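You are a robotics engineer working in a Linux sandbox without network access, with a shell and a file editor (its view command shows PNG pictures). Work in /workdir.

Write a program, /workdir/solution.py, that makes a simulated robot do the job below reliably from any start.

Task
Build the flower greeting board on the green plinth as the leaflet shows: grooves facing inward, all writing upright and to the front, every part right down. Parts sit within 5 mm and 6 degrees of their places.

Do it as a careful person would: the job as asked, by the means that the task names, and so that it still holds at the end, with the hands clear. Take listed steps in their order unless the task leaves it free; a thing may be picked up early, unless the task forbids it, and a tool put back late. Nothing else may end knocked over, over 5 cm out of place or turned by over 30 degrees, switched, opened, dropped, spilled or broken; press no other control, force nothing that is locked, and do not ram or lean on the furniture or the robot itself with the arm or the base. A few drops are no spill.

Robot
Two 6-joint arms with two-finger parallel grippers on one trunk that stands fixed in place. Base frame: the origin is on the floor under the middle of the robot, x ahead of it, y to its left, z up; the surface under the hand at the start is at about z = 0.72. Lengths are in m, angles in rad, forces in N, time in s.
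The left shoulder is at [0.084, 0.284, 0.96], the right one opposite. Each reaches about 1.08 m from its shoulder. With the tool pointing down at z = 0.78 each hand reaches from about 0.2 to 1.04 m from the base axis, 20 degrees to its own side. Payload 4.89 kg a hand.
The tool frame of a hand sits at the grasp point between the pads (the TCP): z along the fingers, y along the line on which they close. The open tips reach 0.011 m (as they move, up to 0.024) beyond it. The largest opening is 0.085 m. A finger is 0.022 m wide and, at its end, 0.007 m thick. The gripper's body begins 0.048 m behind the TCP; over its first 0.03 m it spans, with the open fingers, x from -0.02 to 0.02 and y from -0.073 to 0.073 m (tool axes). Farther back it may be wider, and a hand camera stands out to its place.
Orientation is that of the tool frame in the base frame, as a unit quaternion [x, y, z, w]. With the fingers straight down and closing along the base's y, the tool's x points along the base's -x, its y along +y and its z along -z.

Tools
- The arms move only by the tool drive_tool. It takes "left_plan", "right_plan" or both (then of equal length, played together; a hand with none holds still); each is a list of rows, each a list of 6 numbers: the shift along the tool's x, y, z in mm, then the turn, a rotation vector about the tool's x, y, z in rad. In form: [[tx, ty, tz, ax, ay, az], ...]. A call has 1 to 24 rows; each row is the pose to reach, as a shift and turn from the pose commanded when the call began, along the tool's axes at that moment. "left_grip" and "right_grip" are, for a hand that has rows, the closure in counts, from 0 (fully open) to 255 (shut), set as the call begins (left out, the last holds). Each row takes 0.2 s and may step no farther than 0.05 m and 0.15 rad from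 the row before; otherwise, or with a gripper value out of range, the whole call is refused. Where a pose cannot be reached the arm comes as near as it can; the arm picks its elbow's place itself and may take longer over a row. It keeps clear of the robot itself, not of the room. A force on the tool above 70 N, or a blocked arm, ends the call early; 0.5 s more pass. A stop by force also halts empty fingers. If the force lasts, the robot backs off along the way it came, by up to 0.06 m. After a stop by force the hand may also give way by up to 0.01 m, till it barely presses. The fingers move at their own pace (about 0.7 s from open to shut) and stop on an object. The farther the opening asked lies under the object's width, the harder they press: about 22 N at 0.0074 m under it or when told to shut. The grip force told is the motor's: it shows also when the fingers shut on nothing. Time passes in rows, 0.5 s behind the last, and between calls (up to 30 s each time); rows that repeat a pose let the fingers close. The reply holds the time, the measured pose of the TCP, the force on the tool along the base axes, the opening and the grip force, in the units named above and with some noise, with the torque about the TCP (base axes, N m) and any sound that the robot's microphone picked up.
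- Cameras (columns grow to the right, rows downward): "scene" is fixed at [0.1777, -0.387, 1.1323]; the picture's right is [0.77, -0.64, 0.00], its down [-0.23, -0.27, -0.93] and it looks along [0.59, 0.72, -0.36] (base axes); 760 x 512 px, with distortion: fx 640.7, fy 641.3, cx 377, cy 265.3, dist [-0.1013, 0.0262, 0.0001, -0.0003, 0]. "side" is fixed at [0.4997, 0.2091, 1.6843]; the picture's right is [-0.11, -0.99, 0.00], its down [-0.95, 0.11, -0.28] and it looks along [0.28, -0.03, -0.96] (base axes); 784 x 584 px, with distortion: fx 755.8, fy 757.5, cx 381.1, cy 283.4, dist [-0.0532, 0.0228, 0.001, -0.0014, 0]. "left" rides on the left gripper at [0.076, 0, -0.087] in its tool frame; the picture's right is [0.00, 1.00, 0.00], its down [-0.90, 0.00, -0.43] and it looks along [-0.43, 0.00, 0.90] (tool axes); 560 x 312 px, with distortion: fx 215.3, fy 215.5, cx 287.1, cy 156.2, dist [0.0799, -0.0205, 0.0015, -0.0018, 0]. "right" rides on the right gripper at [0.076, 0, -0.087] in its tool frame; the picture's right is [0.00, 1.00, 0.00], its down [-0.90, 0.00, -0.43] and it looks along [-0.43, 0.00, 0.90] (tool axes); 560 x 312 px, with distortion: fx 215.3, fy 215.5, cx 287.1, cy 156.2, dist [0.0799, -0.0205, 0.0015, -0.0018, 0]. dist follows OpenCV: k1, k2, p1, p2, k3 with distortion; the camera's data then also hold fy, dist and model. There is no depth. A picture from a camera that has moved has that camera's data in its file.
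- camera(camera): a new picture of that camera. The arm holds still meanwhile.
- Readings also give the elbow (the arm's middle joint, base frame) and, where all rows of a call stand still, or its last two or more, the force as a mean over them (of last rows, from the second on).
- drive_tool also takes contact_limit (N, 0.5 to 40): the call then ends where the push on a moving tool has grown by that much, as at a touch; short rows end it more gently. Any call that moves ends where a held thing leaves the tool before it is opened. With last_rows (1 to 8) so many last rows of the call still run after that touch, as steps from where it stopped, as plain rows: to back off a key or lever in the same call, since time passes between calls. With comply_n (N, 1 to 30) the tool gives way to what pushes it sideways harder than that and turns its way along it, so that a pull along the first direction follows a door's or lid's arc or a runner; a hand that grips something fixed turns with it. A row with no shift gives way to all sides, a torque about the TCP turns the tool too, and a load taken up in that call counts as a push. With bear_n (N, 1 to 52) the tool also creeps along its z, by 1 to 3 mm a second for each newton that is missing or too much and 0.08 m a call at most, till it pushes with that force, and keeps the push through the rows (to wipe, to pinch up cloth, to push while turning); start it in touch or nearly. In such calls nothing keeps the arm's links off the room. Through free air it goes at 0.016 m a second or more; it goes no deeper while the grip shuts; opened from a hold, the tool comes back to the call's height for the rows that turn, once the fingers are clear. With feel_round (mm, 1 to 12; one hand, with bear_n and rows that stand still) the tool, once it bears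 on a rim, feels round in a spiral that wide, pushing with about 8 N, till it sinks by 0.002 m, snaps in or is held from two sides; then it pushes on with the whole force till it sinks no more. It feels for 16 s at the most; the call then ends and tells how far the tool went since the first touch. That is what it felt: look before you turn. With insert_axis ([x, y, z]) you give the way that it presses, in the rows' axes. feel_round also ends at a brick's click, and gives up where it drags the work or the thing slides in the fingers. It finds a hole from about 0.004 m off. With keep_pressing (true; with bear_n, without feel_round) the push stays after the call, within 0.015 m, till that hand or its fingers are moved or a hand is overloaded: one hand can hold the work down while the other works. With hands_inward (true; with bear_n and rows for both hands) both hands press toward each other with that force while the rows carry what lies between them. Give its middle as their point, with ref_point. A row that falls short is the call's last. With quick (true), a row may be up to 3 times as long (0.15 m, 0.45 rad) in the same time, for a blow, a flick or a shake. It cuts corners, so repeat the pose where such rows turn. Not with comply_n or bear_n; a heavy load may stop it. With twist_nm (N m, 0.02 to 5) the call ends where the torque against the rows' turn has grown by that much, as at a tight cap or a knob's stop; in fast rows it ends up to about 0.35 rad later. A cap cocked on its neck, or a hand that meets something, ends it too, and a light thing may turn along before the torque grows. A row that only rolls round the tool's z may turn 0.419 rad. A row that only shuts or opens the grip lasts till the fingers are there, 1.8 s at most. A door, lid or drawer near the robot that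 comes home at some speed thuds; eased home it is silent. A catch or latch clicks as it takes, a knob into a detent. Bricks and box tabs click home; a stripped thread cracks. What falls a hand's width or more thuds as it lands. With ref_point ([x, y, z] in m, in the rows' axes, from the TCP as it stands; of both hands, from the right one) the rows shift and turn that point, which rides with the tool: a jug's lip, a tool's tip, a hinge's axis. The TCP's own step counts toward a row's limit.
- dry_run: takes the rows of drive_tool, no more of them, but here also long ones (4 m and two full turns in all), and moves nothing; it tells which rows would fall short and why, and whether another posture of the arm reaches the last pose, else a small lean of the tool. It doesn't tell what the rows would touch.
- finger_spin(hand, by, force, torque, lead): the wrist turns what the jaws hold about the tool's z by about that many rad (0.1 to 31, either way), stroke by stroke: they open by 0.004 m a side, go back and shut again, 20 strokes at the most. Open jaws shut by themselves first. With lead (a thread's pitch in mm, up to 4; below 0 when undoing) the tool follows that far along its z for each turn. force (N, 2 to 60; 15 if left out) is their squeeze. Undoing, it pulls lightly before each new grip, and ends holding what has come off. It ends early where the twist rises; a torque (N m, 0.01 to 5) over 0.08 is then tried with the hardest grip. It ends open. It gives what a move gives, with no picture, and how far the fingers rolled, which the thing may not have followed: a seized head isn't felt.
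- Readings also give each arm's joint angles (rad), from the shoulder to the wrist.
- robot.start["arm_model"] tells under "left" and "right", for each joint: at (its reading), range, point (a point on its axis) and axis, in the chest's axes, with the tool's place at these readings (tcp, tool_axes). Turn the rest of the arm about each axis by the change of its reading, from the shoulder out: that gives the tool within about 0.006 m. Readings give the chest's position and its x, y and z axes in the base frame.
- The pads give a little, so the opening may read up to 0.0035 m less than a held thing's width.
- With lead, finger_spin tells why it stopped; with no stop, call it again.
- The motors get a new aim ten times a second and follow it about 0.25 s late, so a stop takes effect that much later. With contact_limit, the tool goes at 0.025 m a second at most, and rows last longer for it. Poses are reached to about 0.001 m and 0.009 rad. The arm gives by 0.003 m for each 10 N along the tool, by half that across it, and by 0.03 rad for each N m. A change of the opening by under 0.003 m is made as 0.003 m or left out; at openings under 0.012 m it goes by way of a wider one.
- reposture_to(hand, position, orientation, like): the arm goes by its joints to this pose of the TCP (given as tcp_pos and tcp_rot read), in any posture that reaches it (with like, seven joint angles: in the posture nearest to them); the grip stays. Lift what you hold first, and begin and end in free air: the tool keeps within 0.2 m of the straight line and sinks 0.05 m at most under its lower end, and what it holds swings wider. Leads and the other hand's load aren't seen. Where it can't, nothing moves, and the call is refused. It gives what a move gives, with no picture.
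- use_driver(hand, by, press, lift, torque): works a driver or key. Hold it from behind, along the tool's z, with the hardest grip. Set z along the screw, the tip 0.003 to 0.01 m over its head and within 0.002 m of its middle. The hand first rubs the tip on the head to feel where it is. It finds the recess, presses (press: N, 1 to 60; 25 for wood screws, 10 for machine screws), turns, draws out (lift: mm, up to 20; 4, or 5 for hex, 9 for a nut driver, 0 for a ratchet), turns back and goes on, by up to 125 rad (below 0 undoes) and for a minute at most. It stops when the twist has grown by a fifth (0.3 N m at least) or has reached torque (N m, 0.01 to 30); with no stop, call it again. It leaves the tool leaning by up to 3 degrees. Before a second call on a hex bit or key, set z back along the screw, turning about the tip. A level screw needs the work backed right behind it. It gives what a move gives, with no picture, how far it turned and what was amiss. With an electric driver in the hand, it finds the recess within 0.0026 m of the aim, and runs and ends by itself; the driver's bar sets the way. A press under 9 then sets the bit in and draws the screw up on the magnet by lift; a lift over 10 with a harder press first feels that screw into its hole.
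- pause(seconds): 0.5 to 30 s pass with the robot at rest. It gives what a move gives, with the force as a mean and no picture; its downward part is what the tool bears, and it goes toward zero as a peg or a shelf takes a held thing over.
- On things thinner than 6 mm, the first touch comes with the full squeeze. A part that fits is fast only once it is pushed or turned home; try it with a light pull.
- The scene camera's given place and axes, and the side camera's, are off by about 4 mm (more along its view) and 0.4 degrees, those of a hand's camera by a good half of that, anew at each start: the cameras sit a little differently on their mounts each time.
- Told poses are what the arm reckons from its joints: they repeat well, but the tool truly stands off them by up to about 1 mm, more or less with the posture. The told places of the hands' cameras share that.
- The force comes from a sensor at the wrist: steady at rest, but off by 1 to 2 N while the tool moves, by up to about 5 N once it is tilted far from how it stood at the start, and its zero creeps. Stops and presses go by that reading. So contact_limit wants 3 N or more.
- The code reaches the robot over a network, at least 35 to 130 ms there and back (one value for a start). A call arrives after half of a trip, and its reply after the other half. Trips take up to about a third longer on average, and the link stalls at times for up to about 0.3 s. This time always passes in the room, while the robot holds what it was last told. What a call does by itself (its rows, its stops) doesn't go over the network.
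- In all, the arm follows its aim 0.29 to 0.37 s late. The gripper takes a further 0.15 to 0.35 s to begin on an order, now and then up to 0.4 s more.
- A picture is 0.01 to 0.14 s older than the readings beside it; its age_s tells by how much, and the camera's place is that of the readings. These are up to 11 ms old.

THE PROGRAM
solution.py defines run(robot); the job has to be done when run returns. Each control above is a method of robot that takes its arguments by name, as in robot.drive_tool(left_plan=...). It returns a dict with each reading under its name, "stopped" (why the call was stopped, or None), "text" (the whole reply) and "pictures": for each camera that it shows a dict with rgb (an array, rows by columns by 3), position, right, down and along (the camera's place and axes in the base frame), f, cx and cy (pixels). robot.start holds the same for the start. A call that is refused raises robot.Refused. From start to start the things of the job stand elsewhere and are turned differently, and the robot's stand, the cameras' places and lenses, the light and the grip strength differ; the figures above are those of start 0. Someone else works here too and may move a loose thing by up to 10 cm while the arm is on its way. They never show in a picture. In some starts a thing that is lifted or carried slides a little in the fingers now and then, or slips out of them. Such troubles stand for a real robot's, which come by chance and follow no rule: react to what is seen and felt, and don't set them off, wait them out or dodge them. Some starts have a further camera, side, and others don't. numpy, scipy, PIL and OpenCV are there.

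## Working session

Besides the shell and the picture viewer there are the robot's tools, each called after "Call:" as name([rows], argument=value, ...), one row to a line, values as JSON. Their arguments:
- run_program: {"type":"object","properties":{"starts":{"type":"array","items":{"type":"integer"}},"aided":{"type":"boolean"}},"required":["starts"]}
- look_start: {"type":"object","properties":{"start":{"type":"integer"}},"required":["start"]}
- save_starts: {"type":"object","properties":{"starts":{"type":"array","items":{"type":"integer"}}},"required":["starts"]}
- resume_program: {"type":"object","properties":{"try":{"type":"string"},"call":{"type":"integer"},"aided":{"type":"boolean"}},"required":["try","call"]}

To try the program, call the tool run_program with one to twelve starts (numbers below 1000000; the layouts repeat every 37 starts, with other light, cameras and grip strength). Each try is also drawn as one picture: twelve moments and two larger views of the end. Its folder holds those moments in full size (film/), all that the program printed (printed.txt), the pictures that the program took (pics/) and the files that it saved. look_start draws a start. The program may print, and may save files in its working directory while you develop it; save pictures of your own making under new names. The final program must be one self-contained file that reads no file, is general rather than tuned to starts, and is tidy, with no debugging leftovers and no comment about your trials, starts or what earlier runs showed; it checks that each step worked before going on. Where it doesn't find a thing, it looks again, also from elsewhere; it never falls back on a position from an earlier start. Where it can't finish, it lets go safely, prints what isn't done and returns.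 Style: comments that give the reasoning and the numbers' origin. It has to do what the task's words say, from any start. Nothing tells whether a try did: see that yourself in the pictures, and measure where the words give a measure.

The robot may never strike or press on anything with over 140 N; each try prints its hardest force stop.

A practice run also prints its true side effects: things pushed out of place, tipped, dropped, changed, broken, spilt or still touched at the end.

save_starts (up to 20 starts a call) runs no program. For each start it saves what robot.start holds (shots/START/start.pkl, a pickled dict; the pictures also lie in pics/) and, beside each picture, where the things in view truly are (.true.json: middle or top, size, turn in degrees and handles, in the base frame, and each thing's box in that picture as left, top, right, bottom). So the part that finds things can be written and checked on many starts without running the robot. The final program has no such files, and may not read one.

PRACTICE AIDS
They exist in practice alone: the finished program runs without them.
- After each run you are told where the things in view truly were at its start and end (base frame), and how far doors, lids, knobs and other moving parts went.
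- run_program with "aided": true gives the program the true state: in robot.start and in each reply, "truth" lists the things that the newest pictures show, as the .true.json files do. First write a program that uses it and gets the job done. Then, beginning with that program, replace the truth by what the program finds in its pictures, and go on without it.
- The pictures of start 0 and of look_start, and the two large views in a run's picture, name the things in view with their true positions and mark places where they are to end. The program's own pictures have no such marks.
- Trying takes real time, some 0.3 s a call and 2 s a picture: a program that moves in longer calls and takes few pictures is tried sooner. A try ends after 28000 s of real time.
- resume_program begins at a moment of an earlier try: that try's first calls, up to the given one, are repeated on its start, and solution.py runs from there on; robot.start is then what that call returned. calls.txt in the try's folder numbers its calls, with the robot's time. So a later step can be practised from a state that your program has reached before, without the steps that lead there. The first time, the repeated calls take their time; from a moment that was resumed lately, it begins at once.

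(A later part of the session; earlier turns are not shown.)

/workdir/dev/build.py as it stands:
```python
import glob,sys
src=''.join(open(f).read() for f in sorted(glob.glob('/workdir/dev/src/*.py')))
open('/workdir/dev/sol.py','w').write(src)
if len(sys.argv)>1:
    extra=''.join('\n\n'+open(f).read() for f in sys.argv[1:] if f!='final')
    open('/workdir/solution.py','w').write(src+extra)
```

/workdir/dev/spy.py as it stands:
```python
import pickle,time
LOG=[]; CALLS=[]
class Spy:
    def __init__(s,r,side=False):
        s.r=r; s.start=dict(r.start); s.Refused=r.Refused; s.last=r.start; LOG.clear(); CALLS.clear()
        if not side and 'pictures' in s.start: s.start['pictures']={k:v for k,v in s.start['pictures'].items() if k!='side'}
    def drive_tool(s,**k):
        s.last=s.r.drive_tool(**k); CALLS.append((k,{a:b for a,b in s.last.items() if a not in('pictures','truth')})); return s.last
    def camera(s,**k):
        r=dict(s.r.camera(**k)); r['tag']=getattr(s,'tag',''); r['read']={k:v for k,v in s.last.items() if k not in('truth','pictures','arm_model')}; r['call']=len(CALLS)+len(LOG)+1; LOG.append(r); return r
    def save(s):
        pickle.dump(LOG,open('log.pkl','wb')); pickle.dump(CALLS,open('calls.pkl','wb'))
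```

```bash
cd /workdir/dev; cat src/90_job.py
```

```text
# ----------------------------------------------------------------------------------------- the job

class Step:
    """A part, its seat in the plinth's frame (mm), and how far it slides down to get there (mm)."""

    def __init__(self, name, shape, place, depth, axes=UPRIGHT):
        self.name, self.part = name, Thing(shape, np.eye(4))
        self.seat, self.depth = pose(np.array(place) / 1000, axes), depth / 1000
        self.between_posts = shape in (RED_PANEL, BLUE_PANEL, CROWN)

    def costs(self, arm, plinth, obstacles):
        """What each grasp would cost this arm at each of the seats, with the plinth at that frame."""
        tools, widths, _ = grasps_of(self.part.shape)
        seats = plinth @ self.seat @ self.part.shape.symmetry
        return awkwardness(arm, seats[:, None] @ tools, widths, self.depth + HOVER, obstacles)


def leaflet_steps():
    post_foot, post_top = PLINTH_TOP - SOCKET_DEPTH, PLINTH_TOP - SOCKET_DEPTH + POST_LENGTH
    red_foot, blue_foot = PLINTH_TOP, PLINTH_TOP + PANEL_HEIGHT
    return [Step("left post", POST, (-SOCKET_X, SOCKET_Y, post_foot), SOCKET_DEPTH),
            Step("right post", POST, (SOCKET_X, SOCKET_Y, post_foot), SOCKET_DEPTH, turn(Z, np.pi)),
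            Step("red panel", RED_PANEL, (0, SOCKET_Y, red_foot), post_top - red_foot),
            Step("blue panel", BLUE_PANEL, (0, SOCKET_Y, blue_foot), post_top - blue_foot),
            Step("crown", CROWN, (0, SOCKET_Y, post_top - CROWN_DEPTH), CROWN_DEPTH),
            Step("left posy", POSY, (-HOLE_X, HOLE_Y, PLINTH_TOP - HOLE_DEPTH), HOLE_DEPTH),
            Step("right posy", POSY, (HOLE_X, HOLE_Y, PLINTH_TOP - HOLE_DEPTH), HOLE_DEPTH),
            Step("name card", CARD, (0, SLOT_Y, PLINTH_TOP - SLOT_DEPTH), SLOT_DEPTH)]


HOVER = 0.018    # a held part is measured this far above the mouth that it goes into
DOUBT = 0.002    # how well the things next to the fingers are known
LEEWAY = 0.035   # how far the plinth may be shifted: well short of the 5 cm that count as out of place


def held_belief(arm, slack=1.0):
    """A held part can slide along the pads, most easily downward, and swing between them. Across them it has
    little room, and they set it square: flat faces well, narrow edges less well, a posy's round head not at all."""
    part, pads, wobble = arm.held, arm.tool @ pose((tip_reach(arm.gap) - 0.012) * Z), 0.05
    pads = pads @ pose(axes=turn(Y, np.arctan2(pads[2, 0], pads[2, 2])))  # z as nearly up as it goes
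    if part.shape is not POSY:
        hold = inverse(pads) @ part.frame
        across = hold[:3, abs(hold[1, :3]).argmax()]
        hold = pose(axes=turn(np.cross(across, Y), np.sign(across[1]))) @ hold
        part.frame = pads @ shifted(hold, -apply(hold, part.shape.middle) * Y)
        wobble = 0.025 if arm.gap > 0.036 else 0.006
    return part, pads, (0.0012 * slack, 0.001, 0.004, wobble, 0.025 * slack, wobble)


class Job:
    def __init__(self, robot):
        self.rig = Rig(robot)
        self.finder, self.plinth, self.steps = Finder(self.rig), Thing(PLINTH, np.eye(4)), leaflet_steps()
        self.done, self.leans, self.leeway, self.failed_grasps = [], [], LEEWAY, []

    @property
    def room(self):
        return self.rig.room

    @property
    def built(self):
        return [self.plinth] + [step.part for step in self.done]

    # ---- the plinth

    def find_plinth(self):
        """Finds the plinth anew. With parts built in, it is the whole that is looked for."""
        if not self.done:
            self.finder.find(self.plinth, height=0.07)
            if not self.plinth.sides_known:
                raise PlinthMoved("the plinth's front cannot be told")
            return
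        solids = PLINTH.solids + [solid.at(step.seat) for step in self.done for solid in step.part.shape.solids]
        boxes = sum((step.part.shape.boxes.at(step.seat) for step in self.done), PLINTH.boxes)
        board = Thing(Shape("board", solids, boxes, [UPRIGHT]), self.plinth.frame)
        self.room.things = [thing for thing in self.room.things if thing not in self.built] + [board]
        try:
            views = self.finder.find(board)
            self.plinth.frame = board.frame
        except Trouble as trouble:
            raise PlinthMoved(trouble)
        finally:
            self.room.things = [thing for thing in self.room.things if thing is not board] + self.built
            self.seat_built_parts()
        fit([resting(self.plinth)], views, self.room.furnishings(self.plinth))
        self.seat_built_parts()

    def seat_built_parts(self):
        for step in self.done:
            step.part.frame = self.plinth.frame @ step.seat

    def check_board(self, views, before):
        """After a fit: makes sure that the plinth has stayed, and that nothing was knocked out of it."""
        if self.finder.has_moved(self.plinth, before, views):
            self.seat_built_parts()
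            raise PlinthMoved("the plinth is not where it was")
        if all(step.part in self.room.things for step in self.steps):  # a part that is lost may hide others
            for step in self.done:
                if self.finder.is_gone(step.part, views):
                    self.done.remove(step)
                    raise Trouble(f"the {step.name} has come out")

    def calibrate(self):
        """Finds out how the cameras sit: seen from all sides, the plinth must come out in one place."""
        self.find_plinth()
        views = [view for arm in self.rig.arms for view in self.rig.looks_at(
            4, self.plinth.points, viewing_distance(PLINTH), [arm], ignoring=[self.plinth])]
        blockers = self.room.furnishings(self.plinth)
        fit([resting(self.plinth)], views, blockers)
        if any(self.plinth.belied_by([view]) for view in views):
            raise Trouble("the plinth has moved")
        fit([resting(self.plinth)], views + self.rig.fixed_views(), blockers, calibrate=True)

    def front_cost(self, frame, doubt):
        """What the parts in front of the finished board would cost to set in, were the plinth at this frame
        and all things wider by the doubt."""
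        board = sum((step.part.shape.boxes.at(step.seat) for step in self.steps[:5]), PLINTH.boxes).at(frame)
        obstacles = (self.room.obstacles(self.plinth, *(step.part for step in self.steps), doubt=doubt)
                     + board.grown((doubt, doubt, 0)))
        return sum(min((step.costs(arm, frame, obstacles) + grasps_of(step.part.shape)[2]).min()
                       for arm in self.rig.arms) for step in self.steps[5:])

    def make_room(self):
        """A plinth that faces the leaflet may leave the hand too little room or reach for the posies and
        the card. Then it is drawn forward and turned, as far as that helps and the way is clear."""
        frame, others = self.plinth.frame, self.room.furnishings(*self.built) + self.room.clutter
        far_side, ways = np.sign(frame[:3, 1] @ self.room.bench[:3, 1]), []
        for swing in (0, -3, 3, -6, 6, -10, 10):  # rad for each m; 10 makes 20 degrees, of the 30 allowed
            way = np.array([nudged(frame, (0, -far_side * by, 0, 0, 0, swing * by))
                            for by in np.arange(0, self.leeway + 0.001, 0.005)])
            gaps = PLINTH.boxes.gaps(way, others)
            ways.append(way[np.logical_and.accumulate(gaps >= min(gaps[0] - 0.001, DOUBT))])
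        for room in (0.008, 0.005, DOUBT):  # to spare round the hand; as much as can be had
            if np.isfinite(self.front_cost(frame, room)):
                return
            costs = [self.front_cost(way[-1], room + 0.003) if len(way) > 2 else np.inf for way in ways]
            if any(self.push_plinth(ways[i], far_side) for i in np.argsort(costs) if np.isfinite(costs[i])):
                return

    def push_plinth(self, way, far_side):
        """Slides the plinth through these frames. It is too wide to grip, so the open fingers reach behind
        it and push; with two contacts it follows their turn. Returns whether a hand got there."""
        rig, before = self.rig, self.plinth.frame
        # The near corners of the tips go 3 mm behind the far face, half way down it. The line of a push that
        # also turns it lies off its middle by the turn for each m, times its radius of gyration squared.
        change, behind = difference(before, way[-1]), pose(0.003 * far_side * Y)
        contact = PLINTH.size * (0, 0.5 * far_side, 0.5) + change[5] / change[1] * 0.075 ** 2 * X
        grasps = np.array([pose(contact, turn(X, -far_side * lean) @ pointing_down(side * QUARTER))
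                           @ pose(-0.011 * side * far_side * X - tip_reach(FULL_GAP) * Z)
                           for lean in (0, 0.15, 0.3, 0.45) for side in (1, -1)])
        choices = [(cost, arm, grasp) for arm in rig.arms for grasp, cost in zip(
            grasps, awkwardness(arm, before @ behind @ grasps, FULL_GAP, 0.03, self.room.obstacles()))
            if np.isfinite(cost) and arm.free(way @ grasp, hand_boxes(FULL_GAP), self.room.obstacles(*self.built), 0).all()]
        for _, arm, grasp in sorted(choices, key=lambda choice: choice[0]):
            if self.reach_for(arm, self.plinth, behind @ grasp, FULL_GAP, [before @ grasp, way[-1] @ grasp]):
                last = [rig.look(name) for name in rig.cameras]
                self.fit_with_board([], last)
                self.check_board(last, before)
                if not rig.drive(arm, [before @ behind @ grasp], 0.005, touch=5):
                    self.leeway -= apart(before, way[-1])[0]
                    rig.drive(arm, [way[-1] @ grasp], 0.002, touch=12)  # it slides with about 3 N
                    self.plinth.frame = arm.tool @ inverse(grasp)
                    self.seat_built_parts()
                off = shifted(arm.tool, 0.004 * far_side * before[:3, 1])
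                rig.drive(arm, [off, drawn_back(off)], 0.01)
                self.find_plinth()
                return True
        return False

    def fit_with_board(self, beliefs, views, leans=()):
        """Fits parts together with the plinth, which cancels the cameras' errors between them. For each of
        the `leans`, a post is fitted along: it can do no more than tilt in its socket, from that pose."""
        beliefs = [*beliefs, resting(self.plinth)]
        for step, (lean, spread) in zip(self.steps, leans):
            step.part.frame = self.plinth.frame @ lean
            socket = step.part.frame @ pose(SOCKET_DEPTH / 2000 * Z)
            beliefs.append((step.part, socket, (0.0005, 0.0005, 0.0003, spread, spread, 0.01)))
        fit(beliefs, views, self.room.furnishings(*(belief[0] for belief in beliefs)))

    def measure_posts(self):
        """Their tops may stand some 5 mm off, more than a groove or the crown takes up. It needs looks from
        several sides to tell."""
        before, posts = self.plinth.frame, [step.part for step in self.steps[:2]]
        points = np.concatenate([thing.points for thing in (self.plinth, *posts)])
        views = self.rig.looks_at(3, points, 0.27, self.rig.arms, ignoring=[self.plinth, *posts]) + self.rig.fixed_views()
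        for _ in range(2):  # the second time round, the sockets are where the plinth was found
            self.fit_with_board([], views, [(step.seat, 0.015) for step in self.steps[:2]])
        self.check_board(views, before)
        self.leans = [(inverse(self.plinth.frame) @ post.frame, 0.008) for post in posts]

    def seats(self, step):
        return self.plinth.frame @ step.seat @ step.part.shape.symmetry

    def entry(self, step, seat):
        """The seat, moved so that the part meets its mouth: posts have play, so their tops are taken as seen."""
        if not step.between_posts:
            return seat
        left, right = (apply(each.part.frame, POST_LENGTH / 1000 * Z) for each in self.steps[:2])
        along = unit((right - left) * (1, 1, 0))
        along *= np.sign(along @ seat[:3, 0])
        return pose((*(left + right)[:2] / 2, seat[2, 3]), np.c_[along, np.cross(Z, along), Z])

    def sits(self, step, views):
        """Whether the views show the part right down in its seat and the right way round.
        The limits are a little tighter than the task's 5 mm and 6 degrees."""
        shape = step.part.shape
        probe = Thing(shape, self.plinth.frame @ step.seat)
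        self.room.things.remove(step.part)
        self.fit_with_board([(probe, probe.frame, SWAY)], views)
        self.room.things.append(step.part)
        seat = self.plinth.frame @ step.seat
        foot = shape.corners[shape.corners[:, 2] < 0.001]
        off = apply(probe.frame, foot) - apply(seat, foot)
        lean = np.arccos(min(probe.frame[2, 2], 1))
        scores = side_scores(probe, views, self.room.furnishings(step.part))[0] if len(shape.marks) else [0]
        good = (probe.match() > FOUND and np.linalg.norm(off[:, :2], axis=1).max() < 0.0045
                and off[:, 2].mean() < 0.0025 and lean < 0.1 and max(scores) - scores[0] < 0.12)
        if good:
            step.part.frame = probe.frame
        return good

    # ---- taking a part

    def placing_costs(self, arm, step):
        return step.costs(arm, self.plinth.frame, self.room.obstacles(step.part, doubt=DOUBT))

    def plans(self, giver, step, hand_overs):
        """What the other arm may aim at in taking the part over, if it is to be placed after so many
        hand-overs; each as (the costs of its grasps, the room that it is to leave free on the part)."""
        tools, widths, own_costs = grasps_of(step.part.shape)
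        if hand_overs > 2:  # any change of hold may open a way
            return [(own_costs + self.rig.random.random(len(tools)), Boxes())]
        costs = self.placing_costs(giver if hand_overs == 2 else self.rig.other(giver), step).min(0) + own_costs
        plans = [(costs, Boxes())] if hand_overs == 1 and np.isfinite(costs).any() else []
        while hand_overs == 2 and np.isfinite(costs).any() and len(plans) < 4:
            i = costs.argmin()
            way_in = [drawn_back(tools[i], back) for back in (0, BACK_OFF / 2, BACK_OFF)]
            plans.append((own_costs, sum((hand_boxes(opening_for(widths[i])).at(tool) for tool in way_in), Boxes())))
            costs[alike(tools, tools[i], 2)] = np.inf
        return plans

    def pick_choices(self, step, lift):
        """Grasps with which the part can be lifted and then placed or passed on: those that need the
        fewest hand-overs first, and of these the cheapest."""
        rig, part = self.rig, step.part
        tools, widths, own_costs = grasps_of(part.shape)
        grasps = part.shape.symmetry[:, None] @ tools
        placing = np.array([self.placing_costs(arm, step) for arm in rig.arms])
        if not np.isfinite(placing).any():
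            raise Trouble(f"no hand has room to set the {step.name} in")
        picking = own_costs + [awkwardness(arm, part.frame @ grasps, widths, lift, self.room.obstacles(part, doubt=DOUBT))
                               for arm in rig.arms]
< truncated lines 255-410 >
... in steps]) @ inverse(pads) @ expected
        slid = slid[Search(part, views, self.room, 2).score(slid).argmax()]
        results = []
        for part.frame, slack, charge in ((expected, 1, 0), (expected, 4, 0.06), (slid, 4, 0.15)):
            fitter(held_belief(arm, slack))
            results.append((part.match() - charge, part.frame))
        _, part.frame = max(results, key=lambda result: result[0])
        fitter(held_belief(arm))
        if part.belied_by(views, 0.4):
            part.frame = expected
            raise Trouble(f"the {part.shape.name} cannot be made out in the fingers")

    def inspect(self, arm):
        """Has the other hand look at the held part."""
        part = arm.held
        views = [self.rig.look(arm.name)] + self.finder.look_closely(part, 2)
        self.gauge(arm, views, lambda belief: fit([belief], views, self.room.furnishings(part)))
        if not part.sides_known:
            self.finder.tell_sides(part, views, lambda: held_belief(arm))

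    def hand_over(self, giver, step):
        """Passes the part to the other hand, unless a look at it shows that the giver can place it after all.
        Returns the arm that holds it."""
        rig, part, taker = self.rig, step.part, self.rig.other(giver)
        plans = [plan for hand_overs in (1, 2, 3) for plan in self.plans(giver, step, hand_overs)]

        def options():
            """A few meetings for the first plan that has any."""
            return next(filter(None, (list(itertools.islice(meetings(rig, giver, giver.hold, giver.gap, part, *plan), 6))
                                      for plan in plans)), [])

        for _ in range(3):
            if not any(rig.go(giver, frame @ inverse(giver.hold)) for frame, _, _ in options()):
                break
            self.inspect(giver)
            if not part.sides_known:
                continue
            if self.hover_choices(giver, step):
                return giver
            for frame, grasp, width in options():
                if np.allclose(frame, part.frame) and self.reach_for(taker, part, grasp, width):
                    self.close_on(taker, part, grasp, width)
                    self.let_go(giver)
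                    return taker
        raise Trouble(f"the {part.shape.name} cannot be passed to the other hand")

    def hover_choices(self, arm, step):
        """Which of the seats the arm can reach as it holds the part, the best first. The last 4 mm are left
        out, since a part drops that far by itself."""
        tools = pose(0.004 * Z) @ self.seats(step) @ inverse(arm.hold)
        costs = awkwardness(arm, tools, arm.gap, step.depth + HOVER - 0.004, self.room.obstacles(step.part))
        return [i for i in np.argsort(costs) if np.isfinite(costs[i])]

    def line_up(self, arm, step, index, watchers, offset):
        """Corrects the hovering part till the pictures show it over its mouth, or that far off it. Returns
        the tool's pose for that at the seat's height, or None if the arm cannot get there."""
        rig = self.rig
        for _ in range(4):
            views, before = [rig.look(name) for name in watchers], self.plinth.frame
            leans = self.leans if step.between_posts else ()
            self.gauge(arm, views, lambda belief: self.fit_with_board([belief], views, leans))
            self.check_board(views, before)
            if index not in self.hover_choices(arm, step):
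                return None
            tool = shifted(self.entry(step, self.seats(step)[index]) @ inverse(arm.hold), offset)
            hover = shifted(tool, (step.depth + HOVER) * Z)
            distance, angle = apart(arm.tool, hover)
            rig.drive(arm, [hover], 0.01)
            if distance < 0.004 and angle < 0.04:
                break
        return tool

    def set_in(self, arm, step):
        """Carries the part to its seat and lowers it. Returns the names of the cameras that watched,
        or None if the arm cannot do it with this hold."""
        rig, part, other = self.rig, step.part, self.rig.other(arm)
        for index in self.hover_choices(arm, step)[:4]:
            tool = self.seats(step)[index] @ inverse(arm.hold)
            if rig.go(arm, shifted(tool, (step.depth + HOVER) * Z), [tool, drawn_back(tool)]):
                break
        else:
            return None
        # The part can slide along the pads, which shows best to a camera that looks across them.
        foot = apply(part.frame, part.shape.corners[part.shape.corners[:, 2] < 0.001])
        across, watchers = arm.tool[:3, 1], [arm.name, *(name for name in rig.cameras if name not in HANDS)]
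        points = np.r_[foot, foot - HOVER * Z, part.points[::3]]
        if rig.look_at(points, viewing_distance(part.shape), [other], facing=[across, -across], ignoring=[part],
                       avoid=arm.sweep(lines([arm.tool, tool, drawn_back(tool)], 0.04, 0.2))):
            watchers.append(other.name)
        # The parts slide in with hardly any force. Where one does not, it is measured again and then tried
        # 2 mm to each side. The plinth's holes are chamfered and can guide it; between the posts, force only wedges.
        for again, offset in enumerate(0.002 * np.array([0 * X, 0 * X, Y, -Y, X, -X]) @ self.plinth.frame[:3, :3].T):
            tool, firm = self.line_up(arm, step, index, watchers, offset), again and not step.between_posts
            if tool is None:
                return None
            # Once it is in, it heads for its true seat, which sets leaning posts upright.
            seated = self.seats(step)[index] @ inverse(arm.hold) if step.between_posts else tool
            if not rig.drive(arm, [shifted(tool, (step.depth - 0.008) * Z)], 0.002, touch=12 if firm else 6):
                rig.drive(arm, [shifted(seated, -0.002 * Z)], 0.004, touch=10)  # 2 mm too low presses with 7 N
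            elif firm and arm.tool[2, 3] > tool[2, 3] + 0.005:
                rig.feel_down(arm)
            if arm.tool[2, 3] < tool[2, 3] + 0.005:
                self.let_go(arm)
                return watchers
            self.lift(arm, shifted(tool, (step.depth + HOVER) * Z))
        raise PlinthMoved(f"the {step.name} does not go in")

    def set_down(self, arm):
        """Puts the held part on a free spot of the bench, by feel: nearby, with room round it, and as level
        and as upright as the hold allows."""
        rig, part, shape, count = self.rig, arm.held, arm.held.shape, 30000
        leans = np.c_[rig.random.normal(0, 1, (count, 2)) * rig.random.choice((0, 0.6), (count, 1)), np.zeros(count)]
        frames = np.tile(np.eye(4), (count, 1, 1))
        frames[:, :3, :3] = ((Rotation.from_rotvec(np.outer(rig.random.uniform(-np.pi, np.pi, count), Z))
                              * Rotation.from_rotvec(leans)).as_matrix() @ rig.random.choice(shape.rests, count)
                             @ rig.random.choice(np.r_[shape.likeness, shape.symmetry], count)[:, :3, :3])
        spots = apply(self.room.bench, rig.random.uniform((0.06, 0.06, 0), (0.8, 0.36, 0), (count, 3)))
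        frames[:, :3, 3] = spots - frames[:, :3, :3] @ shape.middle * (1, 1, 0)
        frames[:, 2, 3] -= (shape.corners @ frames[:, 2, :3].T).min(0)
        insets = ((inverse(self.room.bench) @ frames)[:, :2] @ np.insert(shape.corners, 3, 1, axis=1).T).min((1, 2))
        gaps = shape.boxes.gaps(frames, self.room.furnishings(part) + self.room.clutter)
        costs = (3 * np.linalg.norm(leans, axis=1) + np.linalg.norm(spots - part.middle, axis=1) - frames[:, 2, 2]
                 + ramp(gaps, 0.03, 0) + 0.7 * ramp(insets, 0.12, 0))  # it may topple, and must not leave the bench
        tools = frames @ inverse(arm.hold)
        usable = (insets > 0.01) & (gaps > 0.008) & (tools[:, 2, 2] < -0.2)
        tools = tools[usable][np.argsort(costs[usable])[:1000]]
        clear = np.isfinite(awkwardness(arm, tools, arm.gap, 0.02, self.room.obstacles(part, doubt=0.005)))
        for tool in tools[clear][:8]:
            if rig.go(arm, shifted(tool, 0.025 * Z), [drawn_back(tool)]):
                rig.drive(arm, [shifted(tool, -0.01 * Z)], 0.002, touch=4)
                return self.let_go(arm)
        raise Trouble(f"there is no room to put the {shape.name} down")

    # ---- the steps

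    def attempt(self, step):
        """One go at a step, from wherever its part is now."""
        part = step.part
        arm = next((arm for arm in self.rig.arms if arm.held is part), None)
        if not arm:
            self.make_room()
            if step.between_posts:
                self.measure_posts()
            views = self.finder.find(part)
            if np.linalg.norm(part.middle - apply(self.plinth.frame @ step.seat, part.shape.middle)) < 0.015:
                if self.sits(step, views):
                    return
            arm = self.pick(step, views)
            if not arm:
                self.free_up(part)
                raise Trouble(f"no hand could take the {part.shape.name} where it was")
        for hand_overs in itertools.count():
            watchers = part.sides_known and self.set_in(arm, step)
            if watchers:
                break
            if hand_overs == 3:
                raise Trouble(f"no hold suits the {step.name}")
            arm = self.hand_over(arm, step)
        if not self.sits(step, [self.rig.look(name) for name in watchers]):
            raise Trouble(f"the {step.name} does not seem to sit right")

    def between_posts(self, part):
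        x, y, z = 1000 * apply(inverse(self.plinth.frame), part.middle)
        return part in self.room.things and abs(x) < SOCKET_X and abs(y - SOCKET_Y) < 10 and z > PLINTH_TOP + 20

    def advance(self):
        """One go at the first step that is not done. If it has come undone, the parts that followed it have
        to leave the hands and the posts first, to spots where its own part has not fallen."""
        step = next(step for step in self.steps if step not in self.done)
        holders = [arm for arm in self.rig.arms if arm.held and arm.held is not step.part]
        stacked = [later for later in self.steps[:self.steps.index(step):-1] if self.between_posts(later.part)]
        if holders or stacked:
            self.finder.find(step.part)
        for arm in holders:
            self.set_down(arm)
        for later in stacked:
            self.done = [each for each in self.done if each is not later]
            views = self.finder.find(later.part)
            if self.between_posts(later.part) and not self.put_aside(later, views):
                raise Trouble(f"the {later.name} cannot be taken off again")
        self.attempt(step)
        self.done.append(step)
        self.seat_built_parts()

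    def rise(self):
        """Lifts each hand out of whatever it was close to, as far as it is free to, and opens the empty
        ones, whose fingers would block their cameras' view."""
        for arm in self.rig.arms:
            obstacles = self.room.obstacles(arm.held) + self.rig.other(arm).sweep([self.rig.other(arm).tool])
            poses = line(arm.tool, shifted(arm.tool, 0.06 * Z))
            good, gaps = arm.clearance(poses, arm.shape, obstacles)
            count = np.cumprod(good & (gaps > min(gaps[0] - 0.001, MARGIN))).sum()
            if count > 1 and gaps[0] < 0.025:
                self.rig.drive(arm, [poses[count - 1]], 0.005, touch=5)
            if not arm.held and arm.gap < 0.05 and arm.free(arm.tool[None], hand_boxes(FULL_GAP), obstacles, 0.005)[0]:
                self.rig.grip(arm, FULL_GAP)

    def persist(self, action, *arguments, tries=14):
        """Repeats an action till it gets through, clearing up after each trouble."""
        trouble, lost, held_through = None, False, 0
        for _ in range(tries):
            try:
                if trouble:
                    self.rise()
                if lost:
                    self.find_plinth()
                lost = False
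                for arm in self.rig.arms:
                    if arm.held and held_through >= 3:  # a fresh grasp may do better
                        self.set_down(arm)
                return action(*arguments)
            except SETBACKS as new:
                trouble, lost = new, lost or isinstance(new, PlinthMoved)
                held_through = held_through + 1 if any(arm.held for arm in self.rig.arms) else 0
                print(f"{trouble}; trying again")
        raise trouble

    def complete(self):
        for _ in range(2 * len(self.steps)):  # some may have to be done twice
            if len(self.done) < len(self.steps):
                self.persist(self.advance)

    def review(self):
        """Strikes off and returns the steps that no longer look right on the finished board. Posts and panels
        hide each other's edges, so they only have to be there: the crown sits only if they do."""
        parts, front = [step.part for step in self.steps], -self.plinth.frame[:3, 1]
        views = self.rig.looks_at(2, np.concatenate([part.points for part in parts]), 0.28, self.rig.arms,
                                  facing=[unit(front + 0.7 * Z)], ignoring=[self.plinth, *parts]) + self.rig.fixed_views()
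        before = self.plinth.frame
        self.fit_with_board([], views)
        if self.finder.has_moved(self.plinth, before, views):
            raise PlinthMoved("the plinth is not where it was")
        upset = [step for step in self.done if (self.finder.is_gone(step.part, views) if step in self.steps[:4]
                                                else not self.sits(step, views))]
        self.done = [step for step in self.done if step not in upset]
        return upset

    def build(self):
        # Things of one colour mask each other, so the larger ones are looked for first.
        parts = sorted((step.part for step in self.steps), key=lambda part: -part.shape.length)
        self.persist(self.finder.survey, [self.plinth, *parts], tries=3)
        self.persist(self.calibrate)
        self.complete()
        for _ in range(2):
            if not self.persist(self.review):
                break
            self.complete()

    def withdraw(self):
        """Leaves nothing in the hands, and the hands well clear of the board."""
        for arm in self.rig.arms:
            if arm.held:
                self.set_down(arm)
        board = Boxes.spanning([(-200, -130, 0), (200, 130, 330)]).at(self.plinth.frame)
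        for arm in self.rig.arms:
            self.rig.make_way(arm, board + self.rig.other(arm).sweep([self.rig.other(arm).tool]))


def run(robot):
    job = None
    try:
        job = Job(robot)
        job.build()
    except SETBACKS as trouble:
        print(f"Stopped: {trouble}.")
    if job:
        with contextlib.suppress(*SETBACKS):
            job.persist(job.withdraw, tries=3)
    missing = [step.name for step in job.steps if step not in job.done] if job else ["anything"]
    print(f"Not done: {', '.join(missing)}." if missing else "The board is built.")
```

```bash
cd /workdir/dev; sed -n 253,412p src/90_job.py; cat t_sim.py
```

```text
        picking = own_costs + [awkwardness(arm, part.frame @ grasps, widths, lift, self.room.obstacles(part, doubt=DOUBT))
                               for arm in rig.arms]
        for tool in self.failed_grasps:
            picking[:, alike(part.frame @ grasps, tool, 2) | alike(part.frame @ grasps, tool @ HALF_ROLL, 2)] = np.inf
        for hand_overs in range(0 if part.sides_known else 1, 4):
            plans = [hand_overs and self.plans(arm, step, hand_overs) for arm in rig.arms]
            costs = picking + (1.0 if hand_overs else 0.1) * rig.random.random(picking.shape)
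            costs += [[[0 if each else np.inf]] for each in plans] if hand_overs else placing.min(1, keepdims=True)
            for _ in range(10 if hand_overs else 25):
                if not np.isfinite(costs).any():
                    break
                a, s, i = np.unravel_index(costs.argmin(), costs.shape)
                arm, grasp, width, hold = rig.arms[a], grasps[s, i], widths[i], inverse(grasps[s, i])
                costs[a, alike(grasps, grasp)] = np.inf  # should this one fail, so would those
                if hand_overs:
                    goal = next((frame @ grasp for plan in plans[a]
                                 for frame, _, _ in meetings(rig, arm, hold, width, part, *plan)), None)
                else:
                    goal = shifted(self.seats(step)[placing[a, :, i].argmin()] @ tools[i], (step.depth + HOVER) * Z)
                carried = hand_boxes(width) + part.shape.boxes.at(hold)
                if goal is not None and rig.way(arm, shifted(part.frame @ grasp, lift * Z), goal, carried,
                                                self.room.obstacles(part), part, hold):
                    yield arm, grasp, width

    def reach_for(self, arm, part, grasp, width, afterwards=()):
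        """Brings the open hand to a short way before the grasp; returns whether there was a way."""
        rig, opening = self.rig, opening_for(width)
        if arm.gap > opening + 0.003:
            rig.grip(arm, opening)
        if not rig.go(arm, drawn_back(part.frame @ grasp), afterwards, other_stays=bool(rig.other(arm).held)):
            return False
        if arm.gap < opening - 0.003:
            rig.grip(arm, opening)
        return True

    def close_on(self, arm, part, grasp, width):
        """Moves in by feel, shuts, and checks by the opening that the part is between the pads."""
        rig, tool = self.rig, part.frame @ grasp
        try:
            if rig.drive(arm, [drawn_back(tool), tool], 0.005, touch=6) and apart(arm.tool, tool)[0] > 0.004:
                raise Trouble(f"the fingers met something on their way to the {part.shape.name}")
            if tool[2, 2] < -0.98 and part.boxes.highest - tool[2, 3] + tip_reach(width) < 0.007:
                # A thin part: the tips feel for what it lies on, and allow for growing longer as they shut.
                rig.drive(arm, [drawn_back(tool, -0.012)], 0.001, touch=4)
                rig.drive(arm, [drawn_back(arm.tool, tip_reach(width) - tip_reach(arm.gap))], 0.002)
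            rig.grip(arm, width - 0.01)  # 7.4 mm under the width gives the full squeeze
            if abs(arm.gap - width) > min(0.006, 0.7 * width):
                rig.grip(arm, opening_for(width))
                raise Trouble(f"the fingers missed the {part.shape.name}")
        except Trouble:
            rig.drive(arm, [drawn_back(arm.tool)], 0.01)
            raise
        arm.held = part
        held_belief(arm)

    def pick(self, step, views):
        """Takes the part and lifts it clear; returns the arm, or None if no hand can get at it."""
        rig, part, lift = self.rig, step.part, lift_for(step.part, self.room)
        for arm, grasp, width in self.pick_choices(step, lift):
            tool = part.frame @ grasp
            if self.reach_for(arm, part, grasp, width, [tool, shifted(tool, lift * Z)]):
                last, before = [rig.look(name) for name in rig.cameras], part.frame
                fit([(part, before, SWAY)], views + last, self.room.furnishings(part), reach=4)
                if self.finder.has_moved(part, before, last):
                    raise Trouble(f"the {part.shape.name} has moved")
                self.failed_grasps.append(tool)  # till it has worked
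                self.close_on(arm, part, grasp, width)
                self.lift(arm, shifted(arm.tool, lift * Z))
                self.failed_grasps.clear()
                # Held this far off its middle, a part may sag between the pads and hang down into the way.
                if abs(np.cross(part.middle - arm.tool[:3, 3], Z) @ arm.tool[:3, 1]) > 0.065:
                    self.inspect(arm)
                return arm
        self.failed_grasps.clear()
        return None

    def put_aside(self, step, views):
        """Moves a part to a free spot of the bench; returns whether a hand could get at it."""
        arm = self.pick(step, views)
        if arm:
            self.set_down(arm)
            self.finder.find(step.part)
        return bool(arm)

    def free_up(self, part):
        """For a part that seems hemmed in. It may have pushed its neighbours off as it fell, so these are
        measured anew. If they have stayed, a loose one that touches it is put aside, or else the part is nudged."""
        if self.measure_neighbours(part, part.points, 0.06):
            return
        for step in self.loose_steps(part):
            other = step.part
            if other.shape is not POSY and not self.room.stand_of(other).highest:
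                if other.shape.boxes.gaps(other.frame[None], part.boxes)[0] < 0.01:
                    if self.put_aside(step, self.finder.find(other)):
                        return
        before = part.points
        self.nudge(part)
        self.measure_neighbours(part, np.concatenate(np.linspace(before, part.points, 8)), 0.005)

    def loose_steps(self, but):
        return [step for step in self.steps
                if step not in self.done and step.part is not but and step.part in self.room.things]

    def measure_neighbours(self, part, points, within):
        """Measures the movable things near these points anew; returns whether any had moved."""
        near = {thing: thing.frame for thing in (self.plinth, *(step.part for step in self.loose_steps(part)))
                if thing.boxes.distance(points).min() < within}
        for thing in near:
            self.find_plinth() if thing is self.plinth else self.finder.find(thing)
        return any(apart(before, thing.frame)[0] > 0.005 for thing, before in near.items())

    def nudge(self, part):
        """Slides the part with the shut fingers to where it can be taken, or failing that has more room."""
        rig, (tools, widths, _) = self.rig, grasps_of(part.shape)
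        others, obstacles, choices = self.room.furnishings(part), self.room.obstacles(part, doubt=DOUBT), []
        for frame, arm, start, end in pushes(rig, part):
            grasps = frame @ part.shape.symmetry[:2, None] @ tools
            count = sum(np.isfinite(awkwardness(each, grasps, widths, 0.03, obstacles)).sum() for each in rig.arms)
            room = ramp(others.distance(apply(frame, part.shape.patches[:, :3])), 0, 0.04).mean()
            worth = np.log1p(count) + 2 * room + abs(frame[2, :3]).max() * 10 - 2 * apart(start, end)[0]
            choices.append((worth + 0.3 * rig.random.random(), frame, arm, start, end))
        for _, frame, arm, start, end in sorted(choices, key=lambda choice: -choice[0]):
            if rig.go(arm, shifted(start, BACK_OFF * Z), [start, end]):
                rig.grip(arm, 0)
                rig.drive(arm, [shifted(start, -0.006 * Z)], 0.002, touch=4)  # the tips feel for the bench
                low = shifted(arm.tool, 0.001 * Z)
                rig.drive(arm, [low, shifted(low, end[:3, 3] - start[:3, 3])], 0.004, touch=10)
                part.frame = shifted(frame, (arm.tool[:3, 3] - end[:3, 3]) * (1, 1, 0))
                off = shifted(arm.tool, 0.004 * unit(start[:3, 3] - end[:3, 3]))
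                rig.drive(arm, [off, shifted(off, BACK_OFF * Z)], 0.01, touch=10)
                return

    def lift(self, arm, tool):
        """Draws the held part out by feel. If it is jammed in the board, all of that (7 N) would come along,
        so then it is put back and let go. The kit's blocks are fixed and take more."""
        low, name = arm.tool, arm.held.shape.name
        in_board = PLINTH.boxes.at(self.plinth.frame).distance(np.r_[arm.held.middle[:2], BENCH_Z]) < 0
        if self.rig.drive(arm, [tool], 0.005, touch=4.5 if in_board else 15):
            self.rig.drive(arm, [low], 0.005, touch=8)
            self.let_go(arm)
            raise Trouble(f"the {name} is stuck")

    def let_go(self, arm):
        width, arm.held = arm.gap, None
        self.rig.grip(arm, opening_for(width))
        self.rig.drive(arm, [drawn_back(arm.tool)], 0.01)

    # ---- a part in the hand

    def gauge(self, arm, views, fitter):
        """Measures how the part lies in the fingers. Some slides hardly show in the pictures, so it is taken
        to have moved little unless more fits clearly better. For the case that it has slid too far for its
        edges to be found, the pose along the pads that covers most of its colours is tried as well."""
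        part, (_, pads, spread) = arm.held, held_belief(arm, 4)
        expected = part.frame
        steps = self.rig.random.normal(0, 1, (1500, 6)) * np.multiply(spread, (2, 0, 2, 1, 3, 1))
        steps[::4, 0] *= 4  # a long part may also have been taken off its middle
        slid = np.array([nudged(pads, step) for step in steps]) @ inverse(pads) @ expected
        slid = slid[Search(part, views, self.room, 2).score(slid).argmax()]
        results = []
"""t_sim.py plain STARTS | drop SEED N : the job's logic with perfect sight, on a kinematic robot"""
from t_plan import *
import types,io,contextlib
def stub(job):
    rig=job.rig; log=job.log=[]; no=lambda *a,**k:None
    S.fit=no; job.gauge=job.check_board=job.fit_with_board=job.measure_posts=job.find_plinth=no; job.sits=lambda st,v:np.linalg.norm(st.part.middle-S.apply(job.plinth.frame@st.seat,st.part.shape.middle))<.005
    job.finder.find=lambda t,**k:[]; job.finder.has_moved=lambda *a:False
    def tell(t,v,b): t.sides_known=True
    job.finder.tell_sides=tell
    def look(name):
        arm=[a for a in rig.arms if a.name==name]
        return types.SimpleNamespace(frame=arm[0].tool@S.pose(S.CAMERA_PLACE) if arm else np.eye(4))
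    rig.look=look
    def close_on(arm,part,grasp,width):
        tool=part.frame@grasp; rig.drive(arm,[S.drawn_back(tool),tool],.02); rig.grip(arm,width); arm.held=part
        log.append('%s%d/%d'%(arm.name[0],np.degrees(np.arccos(-tool[2,2].clip(-1,1))),width*1e3))
    job.close_on=close_on
    la=rig.look_at
    def look_at(*a,**k):
        r=la(*a,**k)
        if r is None: log.append('blind')
        return r
    rig.look_at=look_at
    ng=job.nudge
    def nudge(part): f=part.frame; ng(part); log.append('NUDGE%s'%((part.frame-f)[:2,3]*1e3).round())
    job.nudge=nudge
    def set_down(arm): log.append('SETDOWN'); raise RuntimeError
    job.set_down=set_down
def do(job,st):
    t0=time.process_time(); f=io.StringIO()
    try:
        with contextlib.redirect_stdout(f): job.persist(job.attempt,st,tries=5)
        ok=True
    except (S.Trouble,RuntimeError) as t: ok=False
    for a in job.rig.arms: a.held=None
    job.done.append(st); job.seat_built_parts()
    r='>'.join(job.log)+('' if ok else ' FAIL')+(' {%s}'%set(l.split(';')[0] for l in f.getvalue().splitlines()) if f.getvalue() else ''); job.log.clear()
    t=time.process_time()-t0
    return r+('(%.0fs)'%t if t>25 else '')
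if __name__=='__main__' and sys.argv[1]=='plain':
  for s in map(int,sys.argv[2:]):
    job=setup(s); stub(job); p=job.plinth.frame; out=[]
    for st in job.steps:
        if st.part in job.room.things: out.append(do(job,st))
        else: job.room.things.append(st.part); job.done.append(st); job.seat_built_parts(); out.append('-')
    if job.plinth.frame is not p: out.append('PUSHED%s'%(S.difference(p,job.plinth.frame)[[1,5]]*[1e3,57.3]).round())
    print(s,' '.join(out),flush=True)
if __name__=='__main__' and sys.argv[1]=='drop':
  seed=int(sys.argv[2])
  for n in eval(sys.argv[3]):
    rng=np.random.default_rng(seed+n); s=int(rng.integers(37)); k=int(rng.choice(eval(sys.argv[4]) if len(sys.argv)>4 else range(8)))
    with contextlib.redirect_stdout(io.StringIO()): job=setup(s)
    job.room.clutter=S.Boxes.spanning([(765,120,0),(950,250,100)]).at(job.room.bench)
    st=job.steps[k]; part=st.part; stub(job)
    if part not in job.room.things: continue
    if s in(23,29,35): job.make_room(); job.log.clear()
    job.leeway=0; job.make_room=lambda:None
    for d in job.steps[:k]:
        job.done.append(d)
        if d.part not in job.room.things: job.room.things.append(d.part)
    job.seat_built_parts()
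    a,b=part.middle,(job.plinth.frame@st.seat)[:3,3]; others=job.room.furnishings(part)+job.room.clutter; sh=part.shape
    for _ in range(2000):
        R=S.turn(S.Z,rng.uniform(-np.pi,np.pi) if sh in(S.POST,S.POSY,S.CARD) else np.arctan2(*part.frame[1::-1,0])+rng.normal(0,.3)+np.pi*rng.integers(2))@sh.rests[rng.integers(2 if sh is S.POSY else 1,min(len(sh.rests),3) if sh is not S.POSY else len(sh.rests))]
        p=a+(b-a)*rng.random()**2+rng.normal(0,.04,3); f=S.pose(p-R@sh.middle,R); f[2,3]=.72-(sh.corners@R[2]).min()
        if sh.boxes.gaps(f[None],others)[0]>0 and S.apply(S.inverse(job.room.bench),p)[:2].min()>.02: break
    else: continue
    part.frame=f; where=(S.apply(S.inverse(job.room.bench),part.middle)*1e3).round()[:2]; gap=1e3*sh.boxes.gaps(f[None],others)[0]
    r=do(job,st); print(seed+n,s,st.name,where,'gap %.0f'%gap,r.replace('no hand could take the','NT'),flush=True)
```

```bash
cd /workdir/dev; export PYTHONPATH=.:$PYTHONPATH; python build.py spy.py x_debug.py; (time python t_sim.py drop 500 "[9,18,20]" "[2,3,4,7,0]") 2>&1 | tail -30
```

```text
509 36 blue panel [ 80. 201.] gap 3 NUDGE[0. 0.]>NUDGE[0. 0.]>NUDGE[0. 0.]>NUDGE[0. 0.]>NUDGE[0. 0.] FAIL {{'NT blue panel where it was'}}(25s)
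518 9 blue panel [142. 201.] gap 11 NUDGE[52. 29.]>NUDGE[26. 15.]>NUDGE[0. 0.]>NUDGE[0. 0.]>NUDGE[0. 0.] FAIL {{'NT blue panel where it was'}}(32s)
520 10 blue panel [ 45. 200.] gap 11 NUDGE[0. 0.]>NUDGE[0. 0.]>NUDGE[0. 0.]>NUDGE[0. 0.]>NUDGE[0. 0.] FAIL {{'NT blue panel where it was'}}

real	0m49.455s
user	1m20.388s
sys	0m0.529s
```

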